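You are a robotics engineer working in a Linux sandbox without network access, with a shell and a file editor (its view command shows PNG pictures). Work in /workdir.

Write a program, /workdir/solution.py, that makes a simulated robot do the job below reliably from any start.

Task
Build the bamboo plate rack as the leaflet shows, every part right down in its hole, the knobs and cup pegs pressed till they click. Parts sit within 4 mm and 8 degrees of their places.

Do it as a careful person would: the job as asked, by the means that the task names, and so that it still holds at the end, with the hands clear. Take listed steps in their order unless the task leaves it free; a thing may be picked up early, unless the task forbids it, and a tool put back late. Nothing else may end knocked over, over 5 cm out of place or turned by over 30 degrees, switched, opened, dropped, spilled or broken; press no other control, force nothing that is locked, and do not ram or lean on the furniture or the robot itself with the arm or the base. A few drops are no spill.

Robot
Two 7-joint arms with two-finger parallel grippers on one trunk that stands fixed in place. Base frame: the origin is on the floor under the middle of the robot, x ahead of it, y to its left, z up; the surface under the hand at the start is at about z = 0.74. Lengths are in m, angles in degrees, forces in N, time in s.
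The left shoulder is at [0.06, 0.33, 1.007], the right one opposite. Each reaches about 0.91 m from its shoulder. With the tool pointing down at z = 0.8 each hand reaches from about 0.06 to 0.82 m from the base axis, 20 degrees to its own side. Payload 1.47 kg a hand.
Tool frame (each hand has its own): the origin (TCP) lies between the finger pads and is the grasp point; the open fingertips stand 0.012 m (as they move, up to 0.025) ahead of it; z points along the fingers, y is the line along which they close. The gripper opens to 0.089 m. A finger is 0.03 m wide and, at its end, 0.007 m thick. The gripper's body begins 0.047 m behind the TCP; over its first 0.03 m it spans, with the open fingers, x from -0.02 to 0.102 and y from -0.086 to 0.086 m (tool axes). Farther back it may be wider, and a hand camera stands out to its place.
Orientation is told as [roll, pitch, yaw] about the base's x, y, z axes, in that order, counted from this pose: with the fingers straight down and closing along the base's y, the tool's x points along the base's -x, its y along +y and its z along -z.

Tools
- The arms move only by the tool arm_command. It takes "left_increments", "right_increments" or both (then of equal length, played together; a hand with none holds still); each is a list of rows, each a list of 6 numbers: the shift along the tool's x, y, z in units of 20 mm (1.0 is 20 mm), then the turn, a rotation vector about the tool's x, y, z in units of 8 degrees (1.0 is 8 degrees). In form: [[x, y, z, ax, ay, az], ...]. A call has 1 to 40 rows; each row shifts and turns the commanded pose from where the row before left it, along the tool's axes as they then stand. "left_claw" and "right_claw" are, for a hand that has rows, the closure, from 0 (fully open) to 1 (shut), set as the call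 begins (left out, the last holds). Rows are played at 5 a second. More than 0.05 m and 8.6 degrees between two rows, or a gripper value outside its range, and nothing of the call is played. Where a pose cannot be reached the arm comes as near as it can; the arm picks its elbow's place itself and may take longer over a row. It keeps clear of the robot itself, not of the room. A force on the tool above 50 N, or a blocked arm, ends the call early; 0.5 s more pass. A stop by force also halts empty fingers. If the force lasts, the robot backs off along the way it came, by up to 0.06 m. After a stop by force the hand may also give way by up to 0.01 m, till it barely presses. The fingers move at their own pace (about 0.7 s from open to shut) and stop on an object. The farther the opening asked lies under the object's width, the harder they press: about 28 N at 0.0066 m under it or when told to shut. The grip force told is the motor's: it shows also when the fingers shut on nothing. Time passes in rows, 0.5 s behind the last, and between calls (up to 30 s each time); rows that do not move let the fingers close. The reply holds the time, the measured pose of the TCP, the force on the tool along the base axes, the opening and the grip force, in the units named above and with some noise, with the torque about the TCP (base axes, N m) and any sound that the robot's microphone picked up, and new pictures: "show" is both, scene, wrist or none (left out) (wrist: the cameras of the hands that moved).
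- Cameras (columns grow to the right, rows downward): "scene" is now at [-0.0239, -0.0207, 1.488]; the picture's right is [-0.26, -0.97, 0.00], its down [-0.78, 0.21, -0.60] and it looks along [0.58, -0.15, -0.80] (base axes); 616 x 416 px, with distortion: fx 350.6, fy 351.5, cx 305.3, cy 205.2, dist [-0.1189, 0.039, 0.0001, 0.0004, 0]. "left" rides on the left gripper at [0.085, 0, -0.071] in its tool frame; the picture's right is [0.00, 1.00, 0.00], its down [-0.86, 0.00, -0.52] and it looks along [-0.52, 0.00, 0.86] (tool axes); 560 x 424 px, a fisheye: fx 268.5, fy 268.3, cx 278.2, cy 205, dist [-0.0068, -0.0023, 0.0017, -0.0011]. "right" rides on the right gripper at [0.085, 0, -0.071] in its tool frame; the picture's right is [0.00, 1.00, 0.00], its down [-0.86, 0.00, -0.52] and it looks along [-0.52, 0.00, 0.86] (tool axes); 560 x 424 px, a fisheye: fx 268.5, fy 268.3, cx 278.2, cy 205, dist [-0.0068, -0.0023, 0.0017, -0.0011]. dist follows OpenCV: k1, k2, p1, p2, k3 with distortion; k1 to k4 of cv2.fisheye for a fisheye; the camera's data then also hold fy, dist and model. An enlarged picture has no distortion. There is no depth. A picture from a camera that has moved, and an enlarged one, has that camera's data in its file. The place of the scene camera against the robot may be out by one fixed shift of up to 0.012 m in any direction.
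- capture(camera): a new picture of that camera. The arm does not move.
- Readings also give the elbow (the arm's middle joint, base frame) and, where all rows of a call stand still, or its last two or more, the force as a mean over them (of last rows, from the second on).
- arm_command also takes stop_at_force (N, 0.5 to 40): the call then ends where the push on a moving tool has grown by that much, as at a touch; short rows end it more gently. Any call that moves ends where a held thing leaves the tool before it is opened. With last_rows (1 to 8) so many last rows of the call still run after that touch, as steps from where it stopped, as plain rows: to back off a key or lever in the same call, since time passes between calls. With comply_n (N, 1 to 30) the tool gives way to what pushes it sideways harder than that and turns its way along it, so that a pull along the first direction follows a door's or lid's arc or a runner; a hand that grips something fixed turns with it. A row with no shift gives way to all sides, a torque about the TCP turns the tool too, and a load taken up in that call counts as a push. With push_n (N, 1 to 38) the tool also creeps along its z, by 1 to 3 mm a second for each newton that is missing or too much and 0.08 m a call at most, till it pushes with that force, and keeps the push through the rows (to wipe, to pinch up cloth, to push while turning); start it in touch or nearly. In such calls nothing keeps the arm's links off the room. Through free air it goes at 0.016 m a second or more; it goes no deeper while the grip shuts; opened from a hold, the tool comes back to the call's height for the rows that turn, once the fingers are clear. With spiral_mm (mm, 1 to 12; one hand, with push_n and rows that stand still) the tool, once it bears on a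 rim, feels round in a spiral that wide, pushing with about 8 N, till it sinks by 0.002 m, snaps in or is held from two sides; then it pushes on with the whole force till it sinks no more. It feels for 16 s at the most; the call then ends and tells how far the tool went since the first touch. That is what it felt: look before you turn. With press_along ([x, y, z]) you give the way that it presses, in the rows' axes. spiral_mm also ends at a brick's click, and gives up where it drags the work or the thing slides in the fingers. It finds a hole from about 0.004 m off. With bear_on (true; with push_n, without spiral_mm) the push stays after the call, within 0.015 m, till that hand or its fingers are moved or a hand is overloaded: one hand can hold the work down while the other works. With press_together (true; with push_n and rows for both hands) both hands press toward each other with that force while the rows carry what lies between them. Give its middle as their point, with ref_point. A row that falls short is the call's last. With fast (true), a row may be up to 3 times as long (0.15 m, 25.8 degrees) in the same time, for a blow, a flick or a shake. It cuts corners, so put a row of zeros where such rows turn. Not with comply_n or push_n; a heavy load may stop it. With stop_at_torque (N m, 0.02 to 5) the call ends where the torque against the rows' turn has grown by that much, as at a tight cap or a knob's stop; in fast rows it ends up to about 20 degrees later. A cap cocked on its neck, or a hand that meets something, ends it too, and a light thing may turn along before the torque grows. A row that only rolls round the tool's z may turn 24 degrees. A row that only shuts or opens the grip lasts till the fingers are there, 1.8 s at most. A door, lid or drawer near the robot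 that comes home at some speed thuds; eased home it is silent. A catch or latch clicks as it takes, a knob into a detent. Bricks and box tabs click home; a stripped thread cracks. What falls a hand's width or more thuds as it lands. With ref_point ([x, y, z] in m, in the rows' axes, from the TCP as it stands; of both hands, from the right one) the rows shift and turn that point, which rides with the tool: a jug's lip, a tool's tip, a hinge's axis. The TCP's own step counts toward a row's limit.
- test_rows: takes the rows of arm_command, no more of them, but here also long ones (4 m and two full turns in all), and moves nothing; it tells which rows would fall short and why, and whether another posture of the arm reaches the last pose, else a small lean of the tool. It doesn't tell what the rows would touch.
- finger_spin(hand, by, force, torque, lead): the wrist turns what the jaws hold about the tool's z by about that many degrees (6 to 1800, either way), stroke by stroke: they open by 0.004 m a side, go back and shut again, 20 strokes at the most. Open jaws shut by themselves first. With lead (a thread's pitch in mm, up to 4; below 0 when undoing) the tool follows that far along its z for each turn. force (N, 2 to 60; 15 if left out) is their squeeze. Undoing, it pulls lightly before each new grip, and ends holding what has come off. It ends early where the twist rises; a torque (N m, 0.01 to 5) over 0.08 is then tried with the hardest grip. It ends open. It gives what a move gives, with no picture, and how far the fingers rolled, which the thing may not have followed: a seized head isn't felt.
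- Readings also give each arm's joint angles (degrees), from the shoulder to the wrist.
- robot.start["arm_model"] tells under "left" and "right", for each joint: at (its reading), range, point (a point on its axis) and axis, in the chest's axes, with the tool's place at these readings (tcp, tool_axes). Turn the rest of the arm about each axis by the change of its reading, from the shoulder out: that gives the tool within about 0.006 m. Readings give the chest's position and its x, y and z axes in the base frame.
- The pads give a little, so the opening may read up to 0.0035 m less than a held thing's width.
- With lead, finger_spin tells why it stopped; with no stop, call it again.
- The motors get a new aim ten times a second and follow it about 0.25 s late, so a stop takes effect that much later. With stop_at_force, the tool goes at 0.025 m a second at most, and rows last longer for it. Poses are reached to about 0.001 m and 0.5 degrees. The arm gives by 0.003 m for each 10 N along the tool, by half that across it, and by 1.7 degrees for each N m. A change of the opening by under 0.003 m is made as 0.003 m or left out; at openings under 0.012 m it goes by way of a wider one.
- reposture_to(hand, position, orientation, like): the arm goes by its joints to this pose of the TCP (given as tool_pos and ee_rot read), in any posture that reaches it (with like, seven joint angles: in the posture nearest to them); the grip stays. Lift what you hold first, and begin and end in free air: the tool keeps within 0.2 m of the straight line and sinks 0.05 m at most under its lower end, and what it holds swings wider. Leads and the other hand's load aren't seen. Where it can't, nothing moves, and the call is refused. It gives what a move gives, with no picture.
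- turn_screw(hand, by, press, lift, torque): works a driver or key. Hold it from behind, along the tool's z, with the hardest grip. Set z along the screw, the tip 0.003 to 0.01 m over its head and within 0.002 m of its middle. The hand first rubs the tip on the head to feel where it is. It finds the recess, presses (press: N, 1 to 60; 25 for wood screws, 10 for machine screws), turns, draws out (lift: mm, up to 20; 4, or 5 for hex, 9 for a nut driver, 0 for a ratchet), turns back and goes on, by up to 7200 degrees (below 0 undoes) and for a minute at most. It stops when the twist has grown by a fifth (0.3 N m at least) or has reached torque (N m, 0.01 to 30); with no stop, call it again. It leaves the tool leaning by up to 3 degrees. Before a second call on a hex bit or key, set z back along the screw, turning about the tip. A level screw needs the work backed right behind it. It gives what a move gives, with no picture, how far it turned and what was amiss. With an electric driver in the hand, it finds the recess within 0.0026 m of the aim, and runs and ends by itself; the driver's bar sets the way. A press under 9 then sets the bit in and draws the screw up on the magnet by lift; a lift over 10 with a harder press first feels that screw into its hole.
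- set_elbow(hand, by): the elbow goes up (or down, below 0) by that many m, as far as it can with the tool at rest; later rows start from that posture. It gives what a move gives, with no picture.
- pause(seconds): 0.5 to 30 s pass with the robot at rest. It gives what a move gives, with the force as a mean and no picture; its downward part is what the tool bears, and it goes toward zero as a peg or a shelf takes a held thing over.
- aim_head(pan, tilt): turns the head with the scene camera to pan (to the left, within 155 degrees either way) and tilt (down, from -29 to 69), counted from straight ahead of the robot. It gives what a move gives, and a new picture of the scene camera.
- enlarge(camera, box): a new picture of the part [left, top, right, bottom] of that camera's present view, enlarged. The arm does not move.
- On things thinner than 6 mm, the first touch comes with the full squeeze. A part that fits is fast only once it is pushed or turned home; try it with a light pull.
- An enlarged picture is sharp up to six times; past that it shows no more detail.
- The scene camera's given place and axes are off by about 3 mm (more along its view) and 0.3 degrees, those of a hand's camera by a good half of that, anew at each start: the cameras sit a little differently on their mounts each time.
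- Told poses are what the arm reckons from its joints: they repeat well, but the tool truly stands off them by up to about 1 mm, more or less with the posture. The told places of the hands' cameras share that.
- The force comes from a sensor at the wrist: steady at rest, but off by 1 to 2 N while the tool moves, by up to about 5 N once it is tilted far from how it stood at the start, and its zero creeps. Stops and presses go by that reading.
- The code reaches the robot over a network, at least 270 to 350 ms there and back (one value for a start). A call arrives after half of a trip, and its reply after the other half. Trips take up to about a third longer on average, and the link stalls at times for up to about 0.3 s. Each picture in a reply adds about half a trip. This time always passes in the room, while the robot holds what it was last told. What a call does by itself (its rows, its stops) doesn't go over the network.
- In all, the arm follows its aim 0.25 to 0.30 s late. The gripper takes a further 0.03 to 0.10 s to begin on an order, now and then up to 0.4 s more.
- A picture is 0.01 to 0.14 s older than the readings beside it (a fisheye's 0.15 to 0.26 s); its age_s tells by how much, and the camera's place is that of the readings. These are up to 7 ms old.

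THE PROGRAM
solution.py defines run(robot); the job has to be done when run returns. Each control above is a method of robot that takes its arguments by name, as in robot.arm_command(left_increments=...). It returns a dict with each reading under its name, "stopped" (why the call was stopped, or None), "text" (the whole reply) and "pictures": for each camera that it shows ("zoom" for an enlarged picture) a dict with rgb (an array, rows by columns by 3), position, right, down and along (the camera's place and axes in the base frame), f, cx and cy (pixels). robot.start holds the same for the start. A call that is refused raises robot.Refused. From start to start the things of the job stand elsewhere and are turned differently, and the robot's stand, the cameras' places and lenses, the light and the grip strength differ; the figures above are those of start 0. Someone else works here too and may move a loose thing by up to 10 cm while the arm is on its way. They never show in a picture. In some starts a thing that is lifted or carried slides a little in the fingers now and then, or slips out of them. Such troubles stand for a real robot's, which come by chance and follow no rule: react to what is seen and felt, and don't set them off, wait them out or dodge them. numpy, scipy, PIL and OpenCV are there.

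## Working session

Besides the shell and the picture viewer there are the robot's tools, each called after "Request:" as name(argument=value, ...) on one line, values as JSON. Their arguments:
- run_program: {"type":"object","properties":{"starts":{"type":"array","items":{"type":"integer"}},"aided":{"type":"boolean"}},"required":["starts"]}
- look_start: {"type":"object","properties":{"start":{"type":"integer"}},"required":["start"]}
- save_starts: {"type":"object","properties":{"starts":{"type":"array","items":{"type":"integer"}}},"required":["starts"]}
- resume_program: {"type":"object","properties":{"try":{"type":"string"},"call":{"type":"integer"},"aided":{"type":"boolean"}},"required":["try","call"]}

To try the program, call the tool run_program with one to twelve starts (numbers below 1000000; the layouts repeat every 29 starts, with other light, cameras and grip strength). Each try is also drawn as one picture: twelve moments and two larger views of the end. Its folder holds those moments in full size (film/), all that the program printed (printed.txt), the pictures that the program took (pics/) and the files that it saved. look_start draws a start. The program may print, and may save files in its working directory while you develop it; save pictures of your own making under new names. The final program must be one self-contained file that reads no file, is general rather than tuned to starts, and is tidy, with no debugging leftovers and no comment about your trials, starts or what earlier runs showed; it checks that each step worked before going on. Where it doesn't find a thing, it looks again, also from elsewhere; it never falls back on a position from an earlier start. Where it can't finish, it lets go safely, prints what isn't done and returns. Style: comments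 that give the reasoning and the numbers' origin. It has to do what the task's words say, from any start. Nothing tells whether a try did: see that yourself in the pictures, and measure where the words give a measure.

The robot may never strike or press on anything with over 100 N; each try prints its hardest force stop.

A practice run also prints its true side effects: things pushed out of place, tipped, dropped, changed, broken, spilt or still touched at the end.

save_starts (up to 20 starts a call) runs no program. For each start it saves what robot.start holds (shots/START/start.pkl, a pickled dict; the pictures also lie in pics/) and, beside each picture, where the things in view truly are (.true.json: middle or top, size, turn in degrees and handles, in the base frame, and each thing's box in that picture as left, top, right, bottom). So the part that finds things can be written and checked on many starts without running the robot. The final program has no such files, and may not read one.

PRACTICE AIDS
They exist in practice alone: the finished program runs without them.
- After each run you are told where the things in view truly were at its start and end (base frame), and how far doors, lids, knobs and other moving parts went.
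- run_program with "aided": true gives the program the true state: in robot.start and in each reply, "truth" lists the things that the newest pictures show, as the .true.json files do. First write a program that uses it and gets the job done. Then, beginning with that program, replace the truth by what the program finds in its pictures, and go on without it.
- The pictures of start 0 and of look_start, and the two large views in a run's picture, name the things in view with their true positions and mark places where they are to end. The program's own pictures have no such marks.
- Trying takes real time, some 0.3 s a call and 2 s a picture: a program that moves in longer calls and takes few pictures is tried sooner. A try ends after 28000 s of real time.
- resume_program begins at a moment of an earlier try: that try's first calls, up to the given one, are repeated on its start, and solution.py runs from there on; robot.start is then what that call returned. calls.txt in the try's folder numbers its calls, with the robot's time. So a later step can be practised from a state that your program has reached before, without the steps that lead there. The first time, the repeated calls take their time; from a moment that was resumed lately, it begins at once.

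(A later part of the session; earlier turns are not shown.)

```bash
cd /workdir && ls -la . src dev runs && cat src/a_geometry.py
```

```text
.:
total 52
drwxr-xr-x  9 agent agent 4096 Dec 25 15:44 .
drwxr-xr-x 22 root  root  4096 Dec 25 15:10 ..
drwxr-xr-x  2 agent agent 4096 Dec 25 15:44 dev
-rwxr-xr-x  1 agent agent  102 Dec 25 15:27 last.sh
-rw-r--r--  1 agent agent  647 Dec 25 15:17 mont.py
drwxr-xr-x  2 agent agent 4096 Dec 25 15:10 pics
drwxr-xr-x  8 agent agent 4096 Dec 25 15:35 runs
drwxr-xr-x 22 agent agent 4096 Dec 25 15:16 shots
-rw-r--r--  1 agent agent 5897 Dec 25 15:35 solution.py
drwxr-xr-x  2 agent agent 4096 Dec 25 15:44 src
drwxr-xr-x  3 agent agent 4096 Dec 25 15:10 start0
drwxr-xr-x  2 agent agent 4096 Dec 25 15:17 v

dev:
total 44
drwxr-xr-x 2 agent agent 4096 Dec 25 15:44 .
drwxr-xr-x 9 agent agent 4096 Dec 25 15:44 ..
-rw-r--r-- 1 agent agent 1679 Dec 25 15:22 an.py
-rw-r--r-- 1 agent agent 1544 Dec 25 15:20 e1.py
-rw-r--r-- 1 agent agent 1364 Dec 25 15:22 e2.py
-rw-r--r-- 1 agent agent 1441 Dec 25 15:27 e3.py
-rw-r--r-- 1 agent agent 1380 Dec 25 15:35 e4.py
-rw-r--r-- 1 agent agent 3294 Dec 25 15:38 t1.py
-rw-r--r-- 1 agent agent 1736 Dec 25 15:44 t2.py
-rw-r--r-- 1 agent agent 4517 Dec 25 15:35 xlib.py

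runs:
total 32
drwxr-xr-x 8 agent agent 4096 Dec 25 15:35 .
drwxr-xr-x 9 agent agent 4096 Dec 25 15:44 ..
drwxr-xr-x 4 agent agent 4096 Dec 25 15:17 002_start0
drwxr-xr-x 4 agent agent 4096 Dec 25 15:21 003_start0
drwxr-xr-x 4 agent agent 4096 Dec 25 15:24 004_start0
drwxr-xr-x 4 agent agent 4096 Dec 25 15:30 005_start0
drwxr-xr-x 4 agent agent 4096 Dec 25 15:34 006_start0
drwxr-xr-x 4 agent agent 4096 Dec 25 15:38 007_start0

src:
total 36
drwxr-xr-x 2 agent agent  4096 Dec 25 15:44 .
drwxr-xr-x 9 agent agent  4096 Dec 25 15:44 ..
-rw-r--r-- 1 agent agent  8403 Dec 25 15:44 a_geometry.py
-rw-r--r-- 1 agent agent 15471 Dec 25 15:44 b_vision.py
import cv2
import numpy as np
from scipy.optimize import least_squares
from scipy.spatial.transform import Rotation

MM = 0.001
DEG = np.pi / 180
TABLE = 0.74                 # height of the bench, from the task's description


# ----------------------------------------------------------------------------
# Poses are 4 x 4 matrices in the base frame.
# ----------------------------------------------------------------------------

def pose(x=0.0, y=0.0, z=0.0, yaw=0.0, pitch=0.0, roll=0.0):
    T = np.eye(4)
    T[:3, :3] = Rotation.from_euler("xyz", [roll, pitch, yaw]).as_matrix()
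    T[:3, 3] = x, y, z
    return T


def twist(d):
    """The pose made of a shift d[:3] and a rotation vector d[3:]."""
    T = np.eye(4)
    T[:3, :3] = Rotation.from_rotvec(d[3:]).as_matrix()
    T[:3, 3] = d[:3]
    return T


def inv(T):
    return np.linalg.inv(T)


def apply(T, points):
    return np.asarray(points) @ T[:3, :3].T + T[:3, 3]


def moved(T, x=0.0, y=0.0, z=0.0):
    """T shifted along the base axes."""
    return pose(x, y, z) @ T


def yaw_of(T):
    return np.arctan2(T[1, 0], T[0, 0])


def lean_of(T):
    """Angle between the pose's z axis and the vertical."""
    return np.arccos(np.clip(T[2, 2], -1, 1))


def unit(v):
    return v / np.maximum(np.linalg.norm(v, axis=-1, keepdims=True), 1e-12)


def span(a, b, step):
    """Points from a to b, both included, at most `step` apart."""
    a, b = np.asarray(a, float), np.asarray(b, float)
    return np.linspace(a, b, int(np.ceil(np.linalg.norm(b - a) / step - 1e-9)) + 1)


def ring(x, y, z, radius, count):
    a = np.arange(count) * 2 * np.pi / count
    return np.c_[x + radius * np.cos(a), y + radius * np.sin(a), np.full(count, z)]


def chain(a, b, radius):
    """Balls (x, y, z, radius) that fill a rod from a to b."""
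    centres = span(a, b, max(radius, 5 * MM))
    return np.c_[centres, np.full(len(centres), radius)]


def placed_balls(T, balls):
    return np.c_[apply(T, balls[:, :3]), balls[:, 3]]


# ----------------------------------------------------------------------------
# Shapes. Each gives `balls`, which stand for it in collision checks, and
# `outline(eye)`: points of the edges seen from `eye`, with their outward
# normals and their tangents. All sizes were measured in enlarged pictures.
# ----------------------------------------------------------------------------

class Turned:
    """A solid of revolution about z, from its profile [(z, radius), ...] in mm."""

    def __init__(self, profile, look):
        self.look = look
        self.z, self.r = np.array(profile, float).T * MM
        self.height = self.z[-1]
        corners = np.c_[np.r_[0, self.r, 0], np.r_[self.z[0], self.z, self.z[-1]]]
        steps = np.diff(corners, axis=0)
        slopes = np.arctan2(-steps[:, 0], steps[:, 1])     # elevation of each face's normal
        samples = []
        for i, slope in enumerate(slopes):
            samples += [(*p, slope) for p in span(corners[i], corners[i + 1], MM)]
            if i + 1 < len(slopes) and slopes[i + 1] > slope:   # a convex corner has a fan of normals
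                samples += [(*corners[i + 1], s) for s in span(slope, slopes[i + 1], 0.25 * DEG)]
        self.samples = np.array(samples)
        z = span(self.r[1], self.height - self.r[-2], 5 * MM)
        self.balls = np.c_[0 * z, 0 * z, z, np.interp(z, self.z, self.r) + 0.5 * MM]

    def outline(self, eye):
        # The surface is seen edge-on where its normal is square to the line of sight.
        r, z, slope = self.samples.T
        reach, bearing = np.hypot(eye[0], eye[1]) + 1e-9, np.arctan2(eye[1], eye[0])
        cosine = (r + np.tan(slope) * (z - eye[2])) / reach
        seen = np.abs(cosine) < 1
        a = bearing + np.r_[np.arccos(cosine[seen]), -np.arccos(cosine[seen])]
        r, z, slope = np.tile(self.samples[seen].T, 2)
        points = np.c_[r * np.cos(a), r * np.sin(a), z]
        normals = np.c_[np.cos(slope) * np.cos(a), np.cos(slope) * np.sin(a), np.sin(slope)]
        sight = unit(eye - points)
        probe = points[:, None] + sight[:, None] * np.linspace(-0.06, 0.06, 60)[:, None]
        solid = np.interp(probe[..., 2], self.z, self.r, left=-1, right=-1)
        free = (np.hypot(probe[..., 0], probe[..., 1]) > solid - 0.2 * MM).all(axis=1)
        return points[free], normals[free], np.cross(normals, sight)[free]


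class Hoop:
    """A U of 8 mm rod in the x-z plane, feet at z = 0, legs 80 mm apart."""

    look = "wood"
    radius, half, bar, bend = 4 * MM, 40 * MM, 89 * MM, 16 * MM
    height = bar + radius

    def __init__(self):
        a = span(0, 90 * DEG, 4 * DEG)
        side = np.vstack([
            span([self.half, 0, 5 * MM], [self.half, 0, self.bar - self.bend], MM)[:-1],
            np.c_[self.half - self.bend * (1 - np.cos(a)), 0 * a, self.bar - self.bend * (1 - np.sin(a))],
            span([self.half - self.bend, 0, self.bar], [0, 0, self.bar], MM)[1:-1]])
        self.axis = np.vstack([side, side[::-1] * [-1, 1, 1]])
        self.along = unit(np.gradient(self.axis, axis=0))
        self.balls = np.c_[self.axis[::5], np.full(len(self.axis[::5]), self.radius + 0.5 * MM)]
        self.foot = Turned([(0, 3), (1, 4), (12, 4)], "wood")

    def outline(self, eye):
        toward = eye - self.axis
        toward -= self.along * (toward * self.along).sum(axis=1, keepdims=True)
        sine = np.minimum(self.radius / np.linalg.norm(toward, axis=1, keepdims=True), 1)
        sideways = np.cross(self.along, unit(toward)) * np.sqrt(1 - sine ** 2)
        normals = [sine * unit(toward) + s * sideways for s in (1, -1)]
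        points = [self.axis + self.radius * n for n in normals]
        for x in (self.half, -self.half):
            p, n, _ = self.foot.outline(eye - [x, 0, 0])
            points.append(p[p[:, 2] < 5 * MM] + [x, 0, 0])
            normals.append(n[p[:, 2] < 5 * MM])
        points, normals = np.vstack(points), np.vstack(normals)
        sight = unit(eye - points)
        gap = np.linalg.norm(np.cross(self.axis[None, ::2] - points[:, None], sight[:, None]), axis=2)
        free = gap.min(axis=1) > self.radius - 0.3 * MM
        return points[free], normals[free], np.cross(normals, sight)[free]


class Holes:
    """The rims of round holes [(x, y, z, radius), ...] in level faces."""

    look = "hole"

    def __init__(self, holes):
        self.points = np.vstack([ring(*h, int(h[3] * 8000)) for h in holes])
        self.normals = np.vstack([ring(0, 0, 0, 1, int(h[3] * 8000)) for h in holes])

    def outline(self, eye):
        return self.points, self.normals, np.cross(self.normals, [0, 0, 1])


POST = Turned([(0, 8), (1, 9), (111.5, 9), (112, 8.5), (112.01, 5), (134, 5), (135, 4)], "wood")
PEG = Turned([(0, 4), (1, 5), (15, 5), (15.01, 7), (63, 7), (70, 8.5), (76, 7)], "wood")
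KNOB = Turned([(0, 12), (12, 12), (12.01, 11.3), (18, 10), (21, 6), (22, 1)], "knob")
POT = Turned([(0, 24), (1, 25), (84, 25), (85, 24.5)], "pot")
HOOP = Hoop()

# The frame's origin is the middle of its top face; x points to its back bar, y to the left.
FRAME_TOP = TABLE + 36 * MM
POST_SEATS = [(72 * MM, y * MM) for y in (150, -150)]
HOOP_SEATS = [(-30 * MM, (146 - 36 * k) * MM) for k in range(7)]
POT_SEAT = (-30 * MM, -128 * MM)
FRAME_BALLS = np.vstack(
    [chain([x * MM, -0.16, -14 * MM], [x * MM, 0.16, -14 * MM], 15 * MM) for x in (-72, 10, 72)]
    + [chain([-0.078, y * MM, -14 * MM], [0.078, y * MM, -14 * MM], 15 * MM) for y in (-155, -128, 155)])


class Rail:
    """The cup rail, 330 x 26 x 16 mm, along y, with its underside at z = 0."""

    height = 16 * MM
    post_holes = [(0, y * MM, 16 * MM, 5.7 * MM) for y in (150, -150)]
    peg_holes = [(0, y * MM, 16 * MM, 5.5 * MM) for y in (93, 31, -31, -93)]
    balls = np.vstack([chain([x * MM, -0.158, 8 * MM], [x * MM, 0.158, 8 * MM], 8.5 * MM) for x in (-5, 5)])


RAIL = Rail()

# The two grey stands that the parts come in; origins in the middle, on the bench.
HOOP_SPOTS = [pose(40 * MM * k, 0, 4 * MM, yaw=90 * DEG) for k in range(-3, 4)]
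POST_SPOTS = [pose(60 * MM, y * MM, 6 * MM) for y in (30, -30)]
PEG_SPOTS = [pose(x * MM, y * MM, 9 * MM) for x in (-60, 0) for y in (30, -30)]
STAND_TOP = 24 * MM
PEG_STAND_BALLS = np.vstack([chain([-0.08, y, 0.012], [0.08, y, 0.012], 0.013) for y in span(-0.04, 0.04, 0.02)])
HOOP_STAND_BALLS = np.vstack([chain([-0.13, y, 0.008], [0.13, y, 0.008], 0.013) for y in span(-0.045, 0.045, 0.02)])
```

```bash
cd /workdir && cat src/b_vision.py && cat dev/xlib.py
```

```text
# ----------------------------------------------------------------------------
# Seeing
# ----------------------------------------------------------------------------

class View:
    """One picture and the pose of its camera (axes: right, down, along)."""

    def __init__(self, picture, correction=None):
        self.picture = picture
        self.told = np.eye(4)
        self.told[:3] = np.array([picture[k] for k in ("right", "down", "along", "position")]).T
        self.camera = self.told if correction is None else self.told @ correction
        self.rgb = np.asarray(picture["rgb"], np.float32)
        self.cache = {}

    def project(self, points, camera=None):
        """Pixel (column, row) of points in the base frame."""
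        return to_pixels(self.picture, apply(inv(self.camera if camera is None else camera), points))

    def inside(self, pixels, border=3):
        rows, columns = self.rgb.shape[:2]
        return ((pixels > border) & (pixels < [columns - 1 - border, rows - 1 - border])).all(axis=-1)

    def pixel_size(self, point):
        """What one pixel spans at that point, in m."""
        return abs(apply(inv(self.camera), point)[2]) / self.picture["f"]

    def smooth(self, sigma):
        sigma = round(sigma * 2) / 2
        if sigma not in self.cache:
            self.cache[sigma] = cv2.GaussianBlur(self.rgb, (0, 0), sigma)
        return self.cache[sigma]

    def colours(self):
        """Maps from 0 to 1 of how much each pixel looks like each material.

        Light and colour cast vary, so colours are judged against the green bench.
        """
        if "colours" not in self.cache:
            red, green, blue = np.log(self.smooth(0.5) + 8).transpose(2, 0, 1)
            greenness = np.where(green > np.log(45), 2 * green - red - blue - 2 * np.abs(red - blue), -9)
            bench = greenness >= np.percentile(greenness, 92)
            warm = red - blue - np.median((red - blue)[bench])
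            bright = green - np.median(green[bench])
            reddish = red - green - np.median((red - green)[bench])

            def ramp(value, low, high):
                return np.clip((value - low) / (high - low), 0, 1).astype(np.float32)

            self.cache["colours"] = {
                "wood": ramp(warm, 0.15, 0.55) * ramp(bright, -1.0, -0.6),
                "knob": ramp(reddish, 0.2, 0.45) * ramp(bright, -0.35, -0.7),
                "pot": ramp(warm, -0.15, -0.45)}
        return self.cache["colours"]


def to_pixels(lens, p):
    """OpenCV's pinhole, radial or fisheye projection of points in the camera's axes."""
    if lens.get("model") == "fisheye":
        off = np.hypot(p[..., 0], p[..., 1])
        angle = np.arctan2(off, p[..., 2])
        bent = angle * np.polyval([*lens["dist"][::-1], 1], angle ** 2)
        flat = p[..., :2] * (bent / np.maximum(off, 1e-9))[..., None]
    else:
        flat = p[..., :2] / np.maximum(p[..., 2:], 1e-3)
        if "dist" in lens:
            r2 = np.minimum((flat ** 2).sum(axis=-1, keepdims=True), 3)
            flat = flat * (1 + lens["dist"][0] * r2 + lens["dist"][1] * r2 ** 2)
    return flat * [lens["f"], lens.get("fy", lens["f"])] + [lens["cx"], lens["cy"]]


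def sample(image, pixels):
    """The image at an array of pixels of shape (rows, columns, 2); 0 outside."""
    return cv2.remap(image, pixels.astype(np.float32), None, cv2.INTER_LINEAR)


def search(views, colour, inside, outside, region, yaws, count=1):
    """Coarse search for a level pose at which the points `inside` show the colour
    and the points `outside` (a list of groups of equal weight) do not.

    The points' z is their true height. Returns up to `count` (score, pose), the best
    first; a score of 1 is a perfect match.
    """
    cell = 2 * MM
    groups = [(inside, 1.0)] + [(g, -1.0 / len(outside)) for g in outside]
    points = np.vstack([g for g, _ in groups])
    weights = np.concatenate([np.full(len(g), w / len(g)) for g, w in groups])
    pad = int(np.hypot(points[:, 0], points[:, 1]).max() / cell) + 2
    (x0, x1), (y0, y1) = region
    nx, ny = int((x1 - x0) / cell) + 1, int((y1 - y0) / cell) + 1
    X, Y = np.meshgrid(x0 + cell * np.arange(-pad, nx + pad), y0 + cell * np.arange(-pad, ny + pad), indexing="ij")
    levels, level_of = np.unique(np.round(points[:, 2] / (2 * cell)) * 2 * cell, return_inverse=True)
    layers = []                           # the pictures laid onto each level, averaged
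    for z in levels:
        pixels = [v.project(np.stack([X, Y, np.full_like(X, z)], axis=-1)) for v in views]
        total = sum(sample(v.colours()[colour], p) for v, p in zip(views, pixels))
        seen = sum(v.inside(p, 0) for v, p in zip(views, pixels))
        layers.append((total / np.maximum(seen, 1)).astype(np.float32))
    best, best_yaw = np.full((nx, ny), -9, np.float32), np.zeros((nx, ny))
    for yaw in yaws:
        cells = np.round(apply(pose(yaw=yaw), points)[:, :2] / cell).astype(int) + pad
        score = np.zeros((nx, ny), np.float32)
        for (i, j), level, weight in zip(cells, level_of, weights):
            score += np.float32(weight) * layers[level][i:i + nx, j:j + ny]
        best_yaw[score > best] = yaw
        best = np.maximum(best, score)
    best = cv2.GaussianBlur(best, (0, 0), 0.7)
    found = []
    for _ in range(count):
        i, j = np.unravel_index(best.argmax(), best.shape)
        found.append((float(best[i, j]), pose(x0 + i * cell, y0 + j * cell, 0, best_yaw[i, j])))
        best[max(i - 10, 0):i + 11, max(j - 10, 0):j + 11] = -9
    return found


def edge_strength(look, outer, inner):
    """How strongly the step from colour `inner` to colour `outer` speaks for the thing's edge."""
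    step = (outer - inner) / ((outer + inner) / 2 + 25)
    light, cool = (step[..., 0] + step[..., 1]) / 2, step[..., 2] - step[..., 0]
    if look == "hole":                    # the face round a hole is lighter than its wall
        return np.maximum(light, 0)
    if look == "knob":                    # knobs are darker and redder than all but the fingers
        return np.maximum(step[..., 1], 0) + 0.5 * np.maximum(cool, 0)
    if look == "pot":
        return np.maximum(-cool, 0) + 0.5 * np.abs(light)
    return np.maximum(cool, 0) + 0.5 * np.abs(light)


class Fit:
    """Fits a shape's outline to the edges in some views.

    The pose may change from `guess` along and about the axes of the pose `axes`, by about
    `sigma` (three shifts, three turns). `scan` {index: half range} names those of the six
    that are first tried out in a grid. `hidden(eye, points)` tells what can't be seen.
    Results: `pose`; `support`, the share of the outline that has an edge under it; `spread`,
    the standard deviations of the six; `matches`, the edge points for the camera calibration.
    """

    def __init__(self, views, shape, guess, sigma, scan=None, axes=None, hidden=None):
        self.views, self.shape, self.guess, self.hidden = views, shape, guess, hidden
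        self.axes = pose(*guess[:3, 3]) if axes is None else axes
        self.sigma = np.maximum(np.array(sigma, float), 1e-6)
        self.change = np.zeros(6)
        self.support, self.spread, self.matches = 0.0, self.sigma, []
        if scan:
            self.scan(scan)
        for reach in (1.6 * MM, 1.0 * MM, 0.6 * MM, 0.6 * MM):
            self.refine(reach)
        self.pose = self.posed(self.change)

    def posed(self, change):
        return self.axes @ twist(change) @ inv(self.axes) @ self.guess

    def outline(self, view):
        """The outline as it now lies in a view: points, pixels, normals in the picture, and
        how far the pixels move for a change of each of the six."""
        T, eye = self.posed(self.change), view.camera[:3, 3]
        points, normals, tangents = self.shape.outline(apply(inv(T), eye))
        pixels = view.project(apply(T, points))
        keep = view.inside(pixels, 6)
        if self.hidden is not None:
            keep &= ~self.hidden(eye, apply(T, points))
        _, first = np.unique(np.round(pixels[keep] / 3), axis=0, return_index=True)
        points, normals, tangents, pixels = (a[keep][first] for a in (points, normals, tangents, pixels))
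        along = unit(view.project(apply(T, points + 1e-4 * tangents)) - pixels)
        across = along[:, ::-1] * [1, -1]
        outward = view.project(apply(T, points + 1e-4 * normals)) - pixels
        across *= np.sign((across * outward).sum(axis=1, keepdims=True))
        motion = np.stack([view.project(apply(self.posed(self.change + d), points)) - pixels
                           for d in 1e-4 * np.eye(6)], axis=-1) / 1e-4
        return points, pixels, across, motion

    def scan(self, ranges):
        outlines = [(v, self.outline(v)) for v in self.views]
        outlines = [(v, o) for v, o in outlines if len(o[0])]
        if not outlines:
            return
        # Steps that move the outline by about 0.8 mm, over a picture blurred to match.
        blur = max(1.0, 0.5 * MM / outlines[0][0].pixel_size(self.guess[:3, 3]))
        motion = np.vstack([o[3] for _, o in outlines])
        pace = np.sqrt((motion ** 2).sum(axis=1).mean(axis=0)) + 1e-9
        counts = {k: min(int(np.ceil(r * pace[k] / (1.6 * blur))), 20) for k, r in ranges.items()}
        grid = np.meshgrid(*[np.linspace(-ranges[k], ranges[k], 2 * counts[k] + 1) if k in ranges else [0.0]
                             for k in range(6)])
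        trials = np.stack([g.ravel() for g in grid], axis=1)
        score = np.zeros(len(trials))
        for view, (_, pixels, across, motion) in outlines:
            some = slice(None, None, max(1, len(pixels) // 150))
            image, step = view.smooth(blur), blur * across[some]
            for k in range(0, len(trials), 4000):
                at = pixels[some] + np.einsum("pij,tj->tpi", motion[some], trials[k:k + 4000])
                strength = edge_strength(self.shape.look, sample(image, at + step), sample(image, at - step))
                strength *= view.inside(at, 2 * blur)
                score[k:k + 4000] += (strength / (strength + 0.08)).mean(axis=1)
        self.change = trials[score.argmax()]

    def refine(self, reach):
        rows, offsets, weights, close, self.matches = [], [], [], [], []
        for view in self.views:
            points, pixels, across, motion = self.outline(view)
            if not len(points):
                continue
            size = view.pixel_size(apply(self.posed(self.change), points.mean(axis=0)))
            width = max(reach / size, 2.0)
            steps = np.arange(-np.ceil(width) - 1.5, np.ceil(width) + 1.6, 0.5)
            colours = sample(view.smooth(1.0), pixels[:, None] + steps[:, None] * across[:, None])
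            strength = edge_strength(self.shape.look, colours[:, 4:], colours[:, :-4])
            steps = steps[2:-2]
            # Of the peaks along each normal take the best, preferring near ones.
            peak = (strength[:, 1:-1] >= strength[:, :-2]) & (strength[:, 1:-1] > strength[:, 2:])
            merit = peak * strength[:, 1:-1] / (strength[:, 1:-1] + 0.1) * np.exp(-0.5 * (steps[1:-1] / width) ** 2)
            k, n = merit.argmax(axis=1) + 1, np.arange(len(points))
            a, b, c = strength[n, k - 1], strength[n, k], strength[n, k + 1]
            offset = steps[k] + 0.25 * (a - c) / np.minimum(a - 2 * b + c, -1e-9)
            found = (merit.max(axis=1) > 0) & (b > 0.03)
            # An edge is good to about 0.1 mm (round parts have facets), or a third of a pixel.
            noise = max(0.1 * MM / size, 0.3)
            rows.append(np.einsum("pi,pij->pj", across, motion)[found] / noise)
            offsets.append(offset[found] / noise)
            weights.append((b / (b + 0.1))[found])
            close.append(found & (np.abs(offset) < 3 * noise))
            good = close[-1]
            self.matches.append((view, points[good], (pixels + offset[:, None] * across)[good], across[good]))
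        if not rows:
            return
        rows, offsets, weights = np.vstack(rows), np.concatenate(offsets), np.concatenate(weights)
        self.support = float(np.concatenate(close).mean())
        step = np.zeros(6)
        for width in np.array([1.0, 0.7, 0.5, 0.35, 0.25]) * reach / (0.1 * MM):
            # Neighbouring points err alike, so four of them count as one.
            w = weights / 4 / (1 + ((offsets - rows @ step) / max(width, 1.5)) ** 2) ** 2
            normal = rows.T @ (rows * w[:, None]) + np.diag(self.sigma ** -2)
            step = np.linalg.solve(normal, rows.T @ (w * offsets) - self.change / self.sigma ** 2)
        self.change = self.change + step
        self.spread = np.sqrt(np.diag(np.linalg.inv(normal)))


def frame_holes(posts=(0, 1), hoops=range(7)):
    """The frame's holes for those posts and hoops."""
    holes = [(*POST_SEATS[k], 0, 9.5 * MM) for k in posts]
    return holes + [(HOOP_SEATS[k][0] + s * HOOP.half, HOOP_SEATS[k][1], 0, 4.5 * MM) for k in hoops for s in (-1, 1)]


def find_frame(views, region):
    """Its three bars are wood; the gaps between them, its holes and its surroundings are not."""
    def line(x, y0, y1):
        return span([x * MM, y0 * MM, FRAME_TOP], [x * MM, y1 * MM, FRAME_TOP], 18 * MM)

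    bars = np.vstack([line(x, -160, 164) for x in (-78, -62, 2, 18, 62, 82)])
    gaps = np.vstack([line(x, -75, 125) for x in (-48, -20, 29, 40)])
    ends = np.array([[x * MM, y * MM, FRAME_TOP] for x in (-70, 10, 72) for y in (-182, 182)])
    holes = np.array(frame_holes())[:, :3] + [0, 0, FRAME_TOP]
    score, T = search(views, "wood", bars, [gaps, ends, holes], region, span(-40 * DEG, 40 * DEG, 1.5 * DEG))[0]
    return score, moved(T, z=FRAME_TOP)


def find_rail(views, region):
    top = TABLE + RAIL.height
    face = np.vstack([span([x * MM, -0.16, top], [x * MM, 0.16, top], 20 * MM) for x in (-9, 9)])
    flanks = np.vstack([span([x * MM, -0.16, top], [x * MM, 0.16, top], 20 * MM) for x in (-24, 24)])
    ends = np.array([[0, y, top] for y in (-0.177, 0.177)])
    holes = np.array(RAIL.post_holes + RAIL.peg_holes)[:, :3] + [0, 0, TABLE]
    score, T = search(views, "wood", face, [flanks, ends, holes], region, span(-60 * DEG, 60 * DEG, 1.5 * DEG))[0]
    return score, moved(T, z=TABLE)


def find_stand(views, items, region, yaws):
    """Finds a stand by the parts [(shape, spot), ...] that are in it."""
    inside, outside = [], []
    for shape, spot in items:
        axis = apply(moved(spot, z=TABLE), shape.balls[::3, :3])
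        axis = axis[axis[:, 2] > TABLE + STAND_TOP + 5 * MM]
        inside.append(axis)
        gap = shape.balls[:, 3].max() + 7 * MM
        outside += [axis[::2] + d for d in ([gap, 0, 0], [-gap, 0, 0], [0, gap, 0], [0, -gap, 0])]
    score, T = search(views, "wood", np.vstack(inside), [np.vstack(outside)], region, yaws)[0]
    return score, moved(T, z=TABLE)


def find_knobs(views, region, count):
    z = TABLE + KNOB.height / 2
    inside = np.vstack([ring(0, 0, z, r * MM, n) for r, n in ((3, 4), (8, 10))])
    found = search(views, "knob", inside, [ring(0, 0, z, 20 * MM, 16)], region, [0], count)
    return [(score, moved(T, z=TABLE)) for score, T in found]


def find_pot(views, region):
    """Goes by the upper half: the glossy lower half mirrors the bench."""
    top = TABLE + POT.height
    inside = np.vstack([ring(0, 0, z, 21 * MM, 12) for z in (top, top - 25 * MM)])
    score, T = search(views, "pot", inside, [ring(0, 0, top, 31 * MM, 24)], region, [0])[0]
    return score, moved(T, z=TABLE)
import numpy as np, cv2, pickle, time, re
from scipy.spatial.transform import Rotation as Rot
R0=np.diag([-1.,1,-1])
def ori(yaw=0,tilt=0,roll=0):
    return Rot.from_euler('xyz',[roll,-tilt,yaw],degrees=True).as_matrix()@R0
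def rd(r,h):
    return np.array(r[h+'_tool_pos']),Rot.from_euler('xyz',r[h+'_ee_rot'],degrees=True).as_matrix()@R0
def rows(p,R,q,Q,step=0.04,turn=8,n=None):
    rv=Rot.from_matrix(R.T@Q).as_rotvec()
    if n is None: n=int(max(1,np.ceil(np.linalg.norm(q-p)/step),np.ceil(np.degrees(np.linalg.norm(rv))/turn)))
    out=[];C=R.copy()
    for i in range(n):
        out.append([*(C.T@(q-p)/n/0.02),*(np.degrees(rv)/n/8)])
        C=C@Rot.from_rotvec(rv/n).as_matrix()
    return [[float(x) for x in r] for r in out]
def project(pic,P):
    P=np.atleast_2d(P)-pic['position']
    X=np.stack([P@pic['right'],P@pic['down'],P@pic['along']],-1)
    if pic.get('model')=='fisheye':
        r=np.hypot(X[:,0],X[:,1]);t=np.arctan2(r,X[:,2]);k=pic['dist']
        td=t*(1+k[0]*t**2+k[1]*t**4+k[2]*t**6+k[3]*t**8)
        xy=X[:,:2]*(td/np.maximum(r,1e-9))[:,None]
    else:
        xy=X[:,:2]/X[:,2:]
        if 'dist' in pic:
            k=pic['dist'];r2=(xy**2).sum(1)
            xy=xy*(1+k[0]*r2+k[1]*r2**2)[:,None]
    return xy*[pic['f'],pic.get('fy',pic['f'])]+[pic['cx'],pic['cy']]
class X:
    def __init__(s,robot):
        s.cmd={h:rd(robot.start,h) for h in ('left','right')}
        s.robot=robot;s.r=robot.start;s.log=[];s.cam={h:dict(f=268.5,fy=268.3,cx=278.2,cy=205,dist=[-0.0068,-0.0023,0.0017,-0.0011],model='fisheye') for h in ('left','right')}
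    def pose(s,h): return rd(s.r,h)
    def call(s,name,tag='',**k):
        t0=time.time();r=getattr(s.robot,name)(**k);s.tt=time.time()-t0
        if 'left_tool_pos' in r: s.r=r
        for c,p in r.get('pictures',{}).items(): s.cam[c]=p
        s.log.append((name,tag,k,r,s.tt))
        return r
    def go(s,h,q,Q=None,claw=None,step=0.04,n=None,still=0,tag='',**k):
        p,R=s.cmd[h]
        if Q is None: Q=R
        rw=rows(p,R,np.array(q,float),Q,step,n=n)+[[0.]*6]*still
        a={h+'_increments':rw}
        if claw is not None: a[h+'_claw']=claw
        r=s.call('arm_command',tag,**a,**k)
        s.cmd[h]=(np.array(q,float),Q) if not (r['stopped'] or 'push_n' in k) else s.pose(h)
        s.say(h,tag,np.array(q))
        extra=[l for l in r['text'].split('\n') if not re.match(r'(left_|right_|time_s|chest|head pan|\w+ joints allow|stopped in row)',l)]
        if extra: print('      ',extra)
        return r
    def say(s,h,tag='',q=None):
        r=s.r
        print(tag,'t',r['time_s'],h,r[h+'_tool_pos'],'' if q is None else 'err %s'%np.round((np.array(r[h+'_tool_pos'])-q)*1e3,1),r[h+'_ee_rot'],'F',r[h+'_force'],'w',r[h+'_width'],r[h+'_gripper_force'],'J',r[h+'_joint angles'],(r['stopped'] or '')[:90])
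    def zoom(s,h,P,half,tag=''):
        c=dict(s.cam[h])
        if h!='scene':
            p,R=s.pose(h)
            c.update(position=p+R@[0.085,0,-0.071],right=R@[0,1,0],down=R@[-0.8564,0,-0.5165],along=R@[-0.5165,0,0.8564])
        u,v=project(c,P)[0]
        return s.call('enlarge',tag,camera=h,box=[max(0,int(u-half)),max(0,int(v-half)),min(560,int(u+half)),min(424,int(v+half))])
    def save(s):
        pickle.dump(s.log,open('log.pkl','wb'))

def ray(pic,uv):
    uv=np.atleast_2d(uv);xy=(uv-[pic['cx'],pic['cy']])/[pic['f'],pic.get('fy',pic['f'])]
    X=np.c_[xy,np.ones(len(xy))]
    return X@np.array([pic['right'],pic['down'],pic['along']])
def sample(pic,img,P):
    uv=project(pic,P.reshape(-1,3)).astype(np.float32).reshape(P.shape[0],-1,2)
    return cv2.remap(img,uv[...,0],uv[...,1],cv2.INTER_LINEAR,borderMode=cv2.BORDER_REPLICATE).reshape(P.shape[:-1]+img.shape[2:])
def find_hole(pic,c,r,reach=0.004):
    g=np.log(pic['rgb'][...,0].astype(np.float32)+20)
    res=0.0002;n=int((r+reach+0.001)/res);a=np.arange(-n,n+1)*res
    G=np.array(c)+np.stack([a[None,:]+0*a[:,None],a[:,None]+0*a[None,:],0*a[:,None]+0*a[None,:]],-1)
    I=cv2.GaussianBlur(sample(pic,g,G),(0,0),1.2)
    gy,gx=np.gradient(I);m=np.hypot(gx,gy);k=1/(m+0.02);gx*=k;gy*=k
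    m=int(r/res)+4;b=np.arange(-m,m+1);d=np.hypot(b[None,:],b[:,None])+1e-6;w=np.exp(-(d-r/res)**2/2/1.0**2);w/=w.sum()
    S=cv2.filter2D(gx,-1,(w*b[None,:]/d).astype(np.float32))+cv2.filter2D(gy,-1,(w*b[:,None]/d).astype(np.float32))
    S[np.hypot(a[None,:],a[:,None])>reach]=-1
    i,j=np.unravel_index(S.argmax(),S.shape)
    f=lambda l,c,r:0.5*(l-r)/(l-2*c+r)
    return G[i,j]+res*np.array([f(*S[i,j-1:j+2]),f(*S[i-1:i+2,j]),0]),S[i,j]
```

```bash
cd /workdir && cat dev/an.py dev/t1.py dev/t2.py mont.py last.sh; cat dev/e4.py
```

```text
import sys; sys.path.insert(0,'/workdir/dev')
from xlib import *
from scipy.optimize import least_squares
from scipy import ndimage as ndi
def load(run): 
    L=pickle.load(open(f'/workdir/runs/{run}/log.pkl','rb'))
    return L
def pics(L): return [(i,c,p) for i,l in enumerate(L) for c,p in l[3].get('pictures',{}).items()]
def ortho(pic,o,a,b,ea,eb,res):
    A=np.arange(ea[0],ea[1],res);B=np.arange(eb[0],eb[1],res)
    G=np.array(o)+A[None,:,None]*np.array(a)+B[:,None,None]*np.array(b)
    uv=project(pic,G.reshape(-1,3)).reshape(len(B),len(A),2).astype(np.float32)
    return cv2.remap(pic['rgb'],uv[...,0],uv[...,1],cv2.INTER_CUBIC),A,B
def grid(im,A,B,step=0.01):
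    im=im.copy();res=A[1]-A[0]
    for v in np.arange(np.ceil(A[0]/step),A[-1]/step)*step:
        x=int(round((v-A[0])/res));im[::4,x]=(255,0,0);cv2.putText(im,'%d'%round(v*1e3),(x+1,10),0,0.35,(255,255,255))
    for v in np.arange(np.ceil(B[0]/step),B[-1]/step)*step:
        y=int(round((v-B[0])/res));im[y,::4]=(255,0,0);cv2.putText(im,'%d'%round(v*1e3),(0,y-1),0,0.35,(255,255,255))
    return im
def savei(f,im): cv2.imwrite('/workdir/v/'+f,im[...,::-1])
def ray(pic,uv):
    uv=np.atleast_2d(uv);xy=(uv-[pic['cx'],pic['cy']])/[pic['f'],pic.get('fy',pic['f'])]
    if pic.get('model')=='fisheye':
        td=np.hypot(*xy.T);t=td.copy();k=pic['dist']
        for _ in range(5): t=td/(1+k[0]*t**2+k[1]*t**4+k[2]*t**6+k[3]*t**8)
        X=np.c_[xy*(np.sin(t)/np.maximum(td,1e-9))[:,None],np.cos(t)]
    else: X=np.c_[xy,np.ones(len(xy))]
    return X@np.array([pic['right'],pic['down'],pic['along']])
def onz(pic,uv,z):
    d=ray(pic,uv);return pic['position']+d*((z-pic['position'][2])/d[:,2])[:,None]
import sys,glob; sys.path.insert(0,'/workdir/dev')
from an import *
L6=load('006_start0');L7=load('007_start0')
M=np.array([[X,0.146-0.036*k] for X in(-0.07,0.01) for k in range(7)]+[[0.071,0.15],[0.071,-0.15]]);rad=[0.0045]*14+[0.0095]*2
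def place(M,f): 
    c,s=np.cos(f[2]),np.sin(f[2]);return np.c_[M@np.array([[c,s],[-s,c]])+f[:2],np.full(len(M),0.776)]
f0=np.array([0.498,-0.094,np.radians(0.8)])
for name,L in(('right',L6),('left',L7)):
    obs=[]
    for i,c,p in pics(L):
        if L[i][1]!='frame': continue
        o=[]
        for k,(H,r) in enumerate(zip(place(M,f0),rad)):
            uv=project(p,H)[0]
            if not(15<uv[0]<545 and 15<uv[1]<545): continue
            try: c,s=find_hole(p,H,r,0.005)
            except Exception: continue
            if s>0.6: o.append((k,project(p,c)[0]))
        obs.append((p,o)); print(len(o),end=' ')
    def res(x,free=False,out=False):
        R=[];MM=M+(x[9+6*len(obs):].reshape(-1,2) if free else 0)
        H=place(MM,x[:3])
        for j,(p,o) in enumerate(obs):
            A=np.array([p['right'],p['down'],p['along']]).T
            n=x[9+6*j:15+6*j]
            q=dict(p);q['position']=p['position']+A@x[3:6]+n[:3];B=Rot.from_rotvec(n[3:]).as_matrix()@A@Rot.from_rotvec(x[6:9]).as_matrix();q['right'],q['down'],q['along']=B.T
            R.append(((project(q,H[[k for k,_ in o]])-[u for _,u in o])/0.15).ravel())
        if out: return np.concatenate(R)*0.15
        n=x[9:9+6*len(obs)].reshape(-1,6)
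        return np.concatenate(R+[x[3:6]/0.0015,x[6:9]/0.003,n[:,:3].ravel()/0.0003,n[:,3:].ravel()/0.0007]+([x[9+6*len(obs):]/0.0005] if free else []))
    for free in (False,True):
        x0=np.r_[f0,np.zeros(6+6*len(obs)+(32 if free else 0))]
        s=least_squares(res,x0,args=(free,),x_scale=1e-3)
        x=s.x;print(name,'frame',np.round(x[:2]*1e3,2),np.degrees(x[2]).round(3),'t',np.round(x[3:6]*1e3,2),'r',np.degrees(x[6:9]).round(3),'rms',res(x,free,True).std())
        n=x[9:9+6*len(obs)].reshape(-1,6);print(np.c_[n[:,:3]*1e3,np.degrees(n[:,3:])].round(2))
        if free: print(((M+x[9+6*len(obs):].reshape(-1,2))*1e3).round(2).tolist())
p=[p for i,c,p in pics(L6) if L6[i][1]=='socket'][0]
im,A,B=ortho(p,[0.498,-0.094,0.776],[0.014,-1,0],[-1,-0.014,0],(0.06,0.2),(-0.03,0.11),0.0003);ims=[grid(im,A,B)]
p=[p for i,c,p in pics(L7) if L7[i][1]=='frame'][3]
im,A,B=ortho(p,[0.498,-0.094,0.776],[0.014,-1,0],[-1,-0.014,0],(-0.2,0.2),(-0.11,0.2),0.00066);im=grid(im,A,B,0.02);ims.append(im[:ims[0].shape[0]])
p=[p for i,c,p in pics(L7) if L7[i][1]=='pot'][0];ims.append(cv2.resize(p['rgb'],(467,467))[::-1,::-1])
savei('a.png',np.hstack(ims))
p=[p for i,c,p in pics(L7) if L7[i][1]=='rail'][0]
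a=np.radians(8);e=np.array([-np.sin(a),np.cos(a),0]);C=np.array([0.358,-0.115,0.756])
for Y in(0.15,0.09,0.03,-0.03,-0.09,-0.15):
    c,s=find_hole(p,C+Y*e,0.0055,0.012);print(Y,((c-C)@e*1e3).round(1),s)
import json
ims=[]
for s in range(20):
    d=pickle.load(open(f'/workdir/shots/{s}/start.pkl','rb'));T=json.load(open(f'/workdir/shots/{s}/pics/000_scene.true.json'))['things'][0]
    im,A,B=ortho(d['pictures']['right'],[T['centre'][0],T['centre'][1],0.74],[0,-1,0],[-1,0,0],(-0.2,0.4),(-0.26,-0.04),0.0017);ims.append(grid(im,A,B,0.05))
savei('b.png',np.vstack([np.hstack(ims[i:i+4]) for i in range(0,20,4)]))
import pickle,json,time,sys
exec(open('/workdir/src/a_geometry.py').read()+open('/workdir/src/b_vision.py').read())
def truth(s):
    T={}
    for c in ['scene','left','right']:
        for t in json.load(open(f'/workdir/shots/{s}/pics/000_{c}.true.json'))['things']: T[(t['name'],tuple(t['centre']))]=t
    o={}
    for t in T.values(): o.setdefault(t['name'],[]).append(t)
    return o
def err(r,c,yaw=None,per=360):
    s,T=r;return '%.2f(%d,%d%s)'%(s,*(np.round((T[:2,3]-c[:2])*1e3)),'' if yaw is None else ',%d'%round((yaw_of(T)/DEG-yaw+per/2)%per-per/2))
for s in range(20):
    d=pickle.load(open(f'/workdir/shots/{s}/start.pkl','rb'));T=truth(s)
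    L,R=View(d['pictures']['left']),View(d['pictures']['right']);t0=time.time()
    both=[L,R] if d['left_tool_pos'][1]<0.4 else [R]
    t=T['plate rack frame'][0];o=[s,'F',err(find_frame(both,((0.3,0.75),(-0.3,0.25))),np.array(t['centre']),t['yaw']+90)]
    t=T['cup rail'][0];o+=['R',err(find_rail(both,((0.15,0.7),(-0.35,0.3))),np.array(t['centre']),t['yaw']+90,180)]
    t=T['plate hoop'];o+=['H',err(find_stand([L],[(HOOP,p) for p in HOOP_SPOTS],((0.3,0.8),(0.0,0.5)),span(-30*DEG,30*DEG,2*DEG)),np.mean([h['centre'] for h in t],0),t[0]['yaw'])]
    t=T['cup peg'];o+=['S',err(find_stand([R],[(POST,p) for p in POST_SPOTS]+[(PEG,p) for p in PEG_SPOTS],((0.3,0.75),(-0.6,-0.1)),span(-40*DEG,40*DEG,2*DEG)),np.mean([h['centre'] for h in t],0),t[0]['yaw']+90)]
    o+=['P',err(find_pot([R],((0.2,0.8),(-0.7,0))),np.array(T['spoon pot'][0]['centre'])),'K']
    for r in find_knobs([R],((0.2,0.75),(-0.65,0.1)),4):
        c=min((np.array(k['centre']) for k in T['post knob']),key=lambda c:np.linalg.norm(c[:2]-r[1][:2,3]));o.append(err(r,c))
    print(*o,'%.1fs'%(time.time()-t0))
import sys
from PIL import Image
def mont(files,out,cols=2,scale=1.0,rot=0):
    ims=[Image.open(f).convert('RGB') for f in files]
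    if rot: ims=[i.rotate(rot,expand=True) for i in ims]
    ims=[i.resize((int(i.width*scale),int(i.height*scale)),Image.LANCZOS) for i in ims]
    w=max(i.width for i in ims);h=max(i.height for i in ims)
    rows=(len(ims)+cols-1)//cols
    M=Image.new('RGB',(w*cols,h*rows))
    for k,i in enumerate(ims): M.paste(i,((k%cols)*w,(k//cols)*h))
    M.save(out)
if __name__=='__main__':
    out,cols,scale,rot=sys.argv[1],int(sys.argv[2]),float(sys.argv[3]),int(sys.argv[4])
    mont(sys.argv[5:],out,cols,scale,rot)
#!/bin/bash
cd /workdir; d=$(ls -d runs/* | tail -1); echo $d; date; cut -c1-${1:-260} $d/printed.txt
def run(robot):
    x=X(robot)
    try:
        C=np.array([0.498,-0.094,0.776])
        for h,yaws in (('right',()),('left',(0,90,180,90))):
            for k,yaw in enumerate(yaws):
                R=ori(yaw);q=C+[0,0,0.2 if k<3 else 0.28]+R[:,0]*0.03
                x.go(h,q,R,still=2)
                x.zoom(h,C,130,'frame')
            if h=='right':
                x.go(h,[0.36,-0.116,0.98],ori(-10),still=2);x.zoom(h,[0.356,-0.116,0.756],150,'rail')
                x.go(h,[0.5,-0.52,0.95],ori(-40),still=2,show='wrist');x.zoom(h,[0.54,-0.565,0.79],70,'pot')
                x.go(h,[0.4,-0.45,1.05],ori(-40))
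        x.go('left',[0.35,0.1,1.05],ori(0))
        x.go('right',[0.40,-0.2,1.0],ori(-90))
        x.go('left',[0.40,0.12,1.05],ori(0))
        # side views of the left hand
        x.go('left',[0.42,0.22,1.05],ori(90))
        x.go('right',[0.42,-0.10,1.15],ori(-90))
        x.go('right',[0.42,-0.10,1.15],ori(-180))
        x.go('right',[0.42,-0.10,1.15],ori(-270))
        x.go('right',[0.42,-0.10,1.15],ori(-270,40),still=2)
        for c in (0,0.55,0.8):
            x.go('left',[0.42,0.22,1.05],claw=c,still=4)
            x.zoom('right',[0.42,0.22,1.1],90,'hand')
        x.go('left',[0.42,0.22,1.05],ori(0),still=2)
        x.zoom('right',[0.42,0.22,1.1],90,'hand')
    finally:
        x.save()
        print([(l[0][:3],round(l[4],1)) for l in x.log])
```

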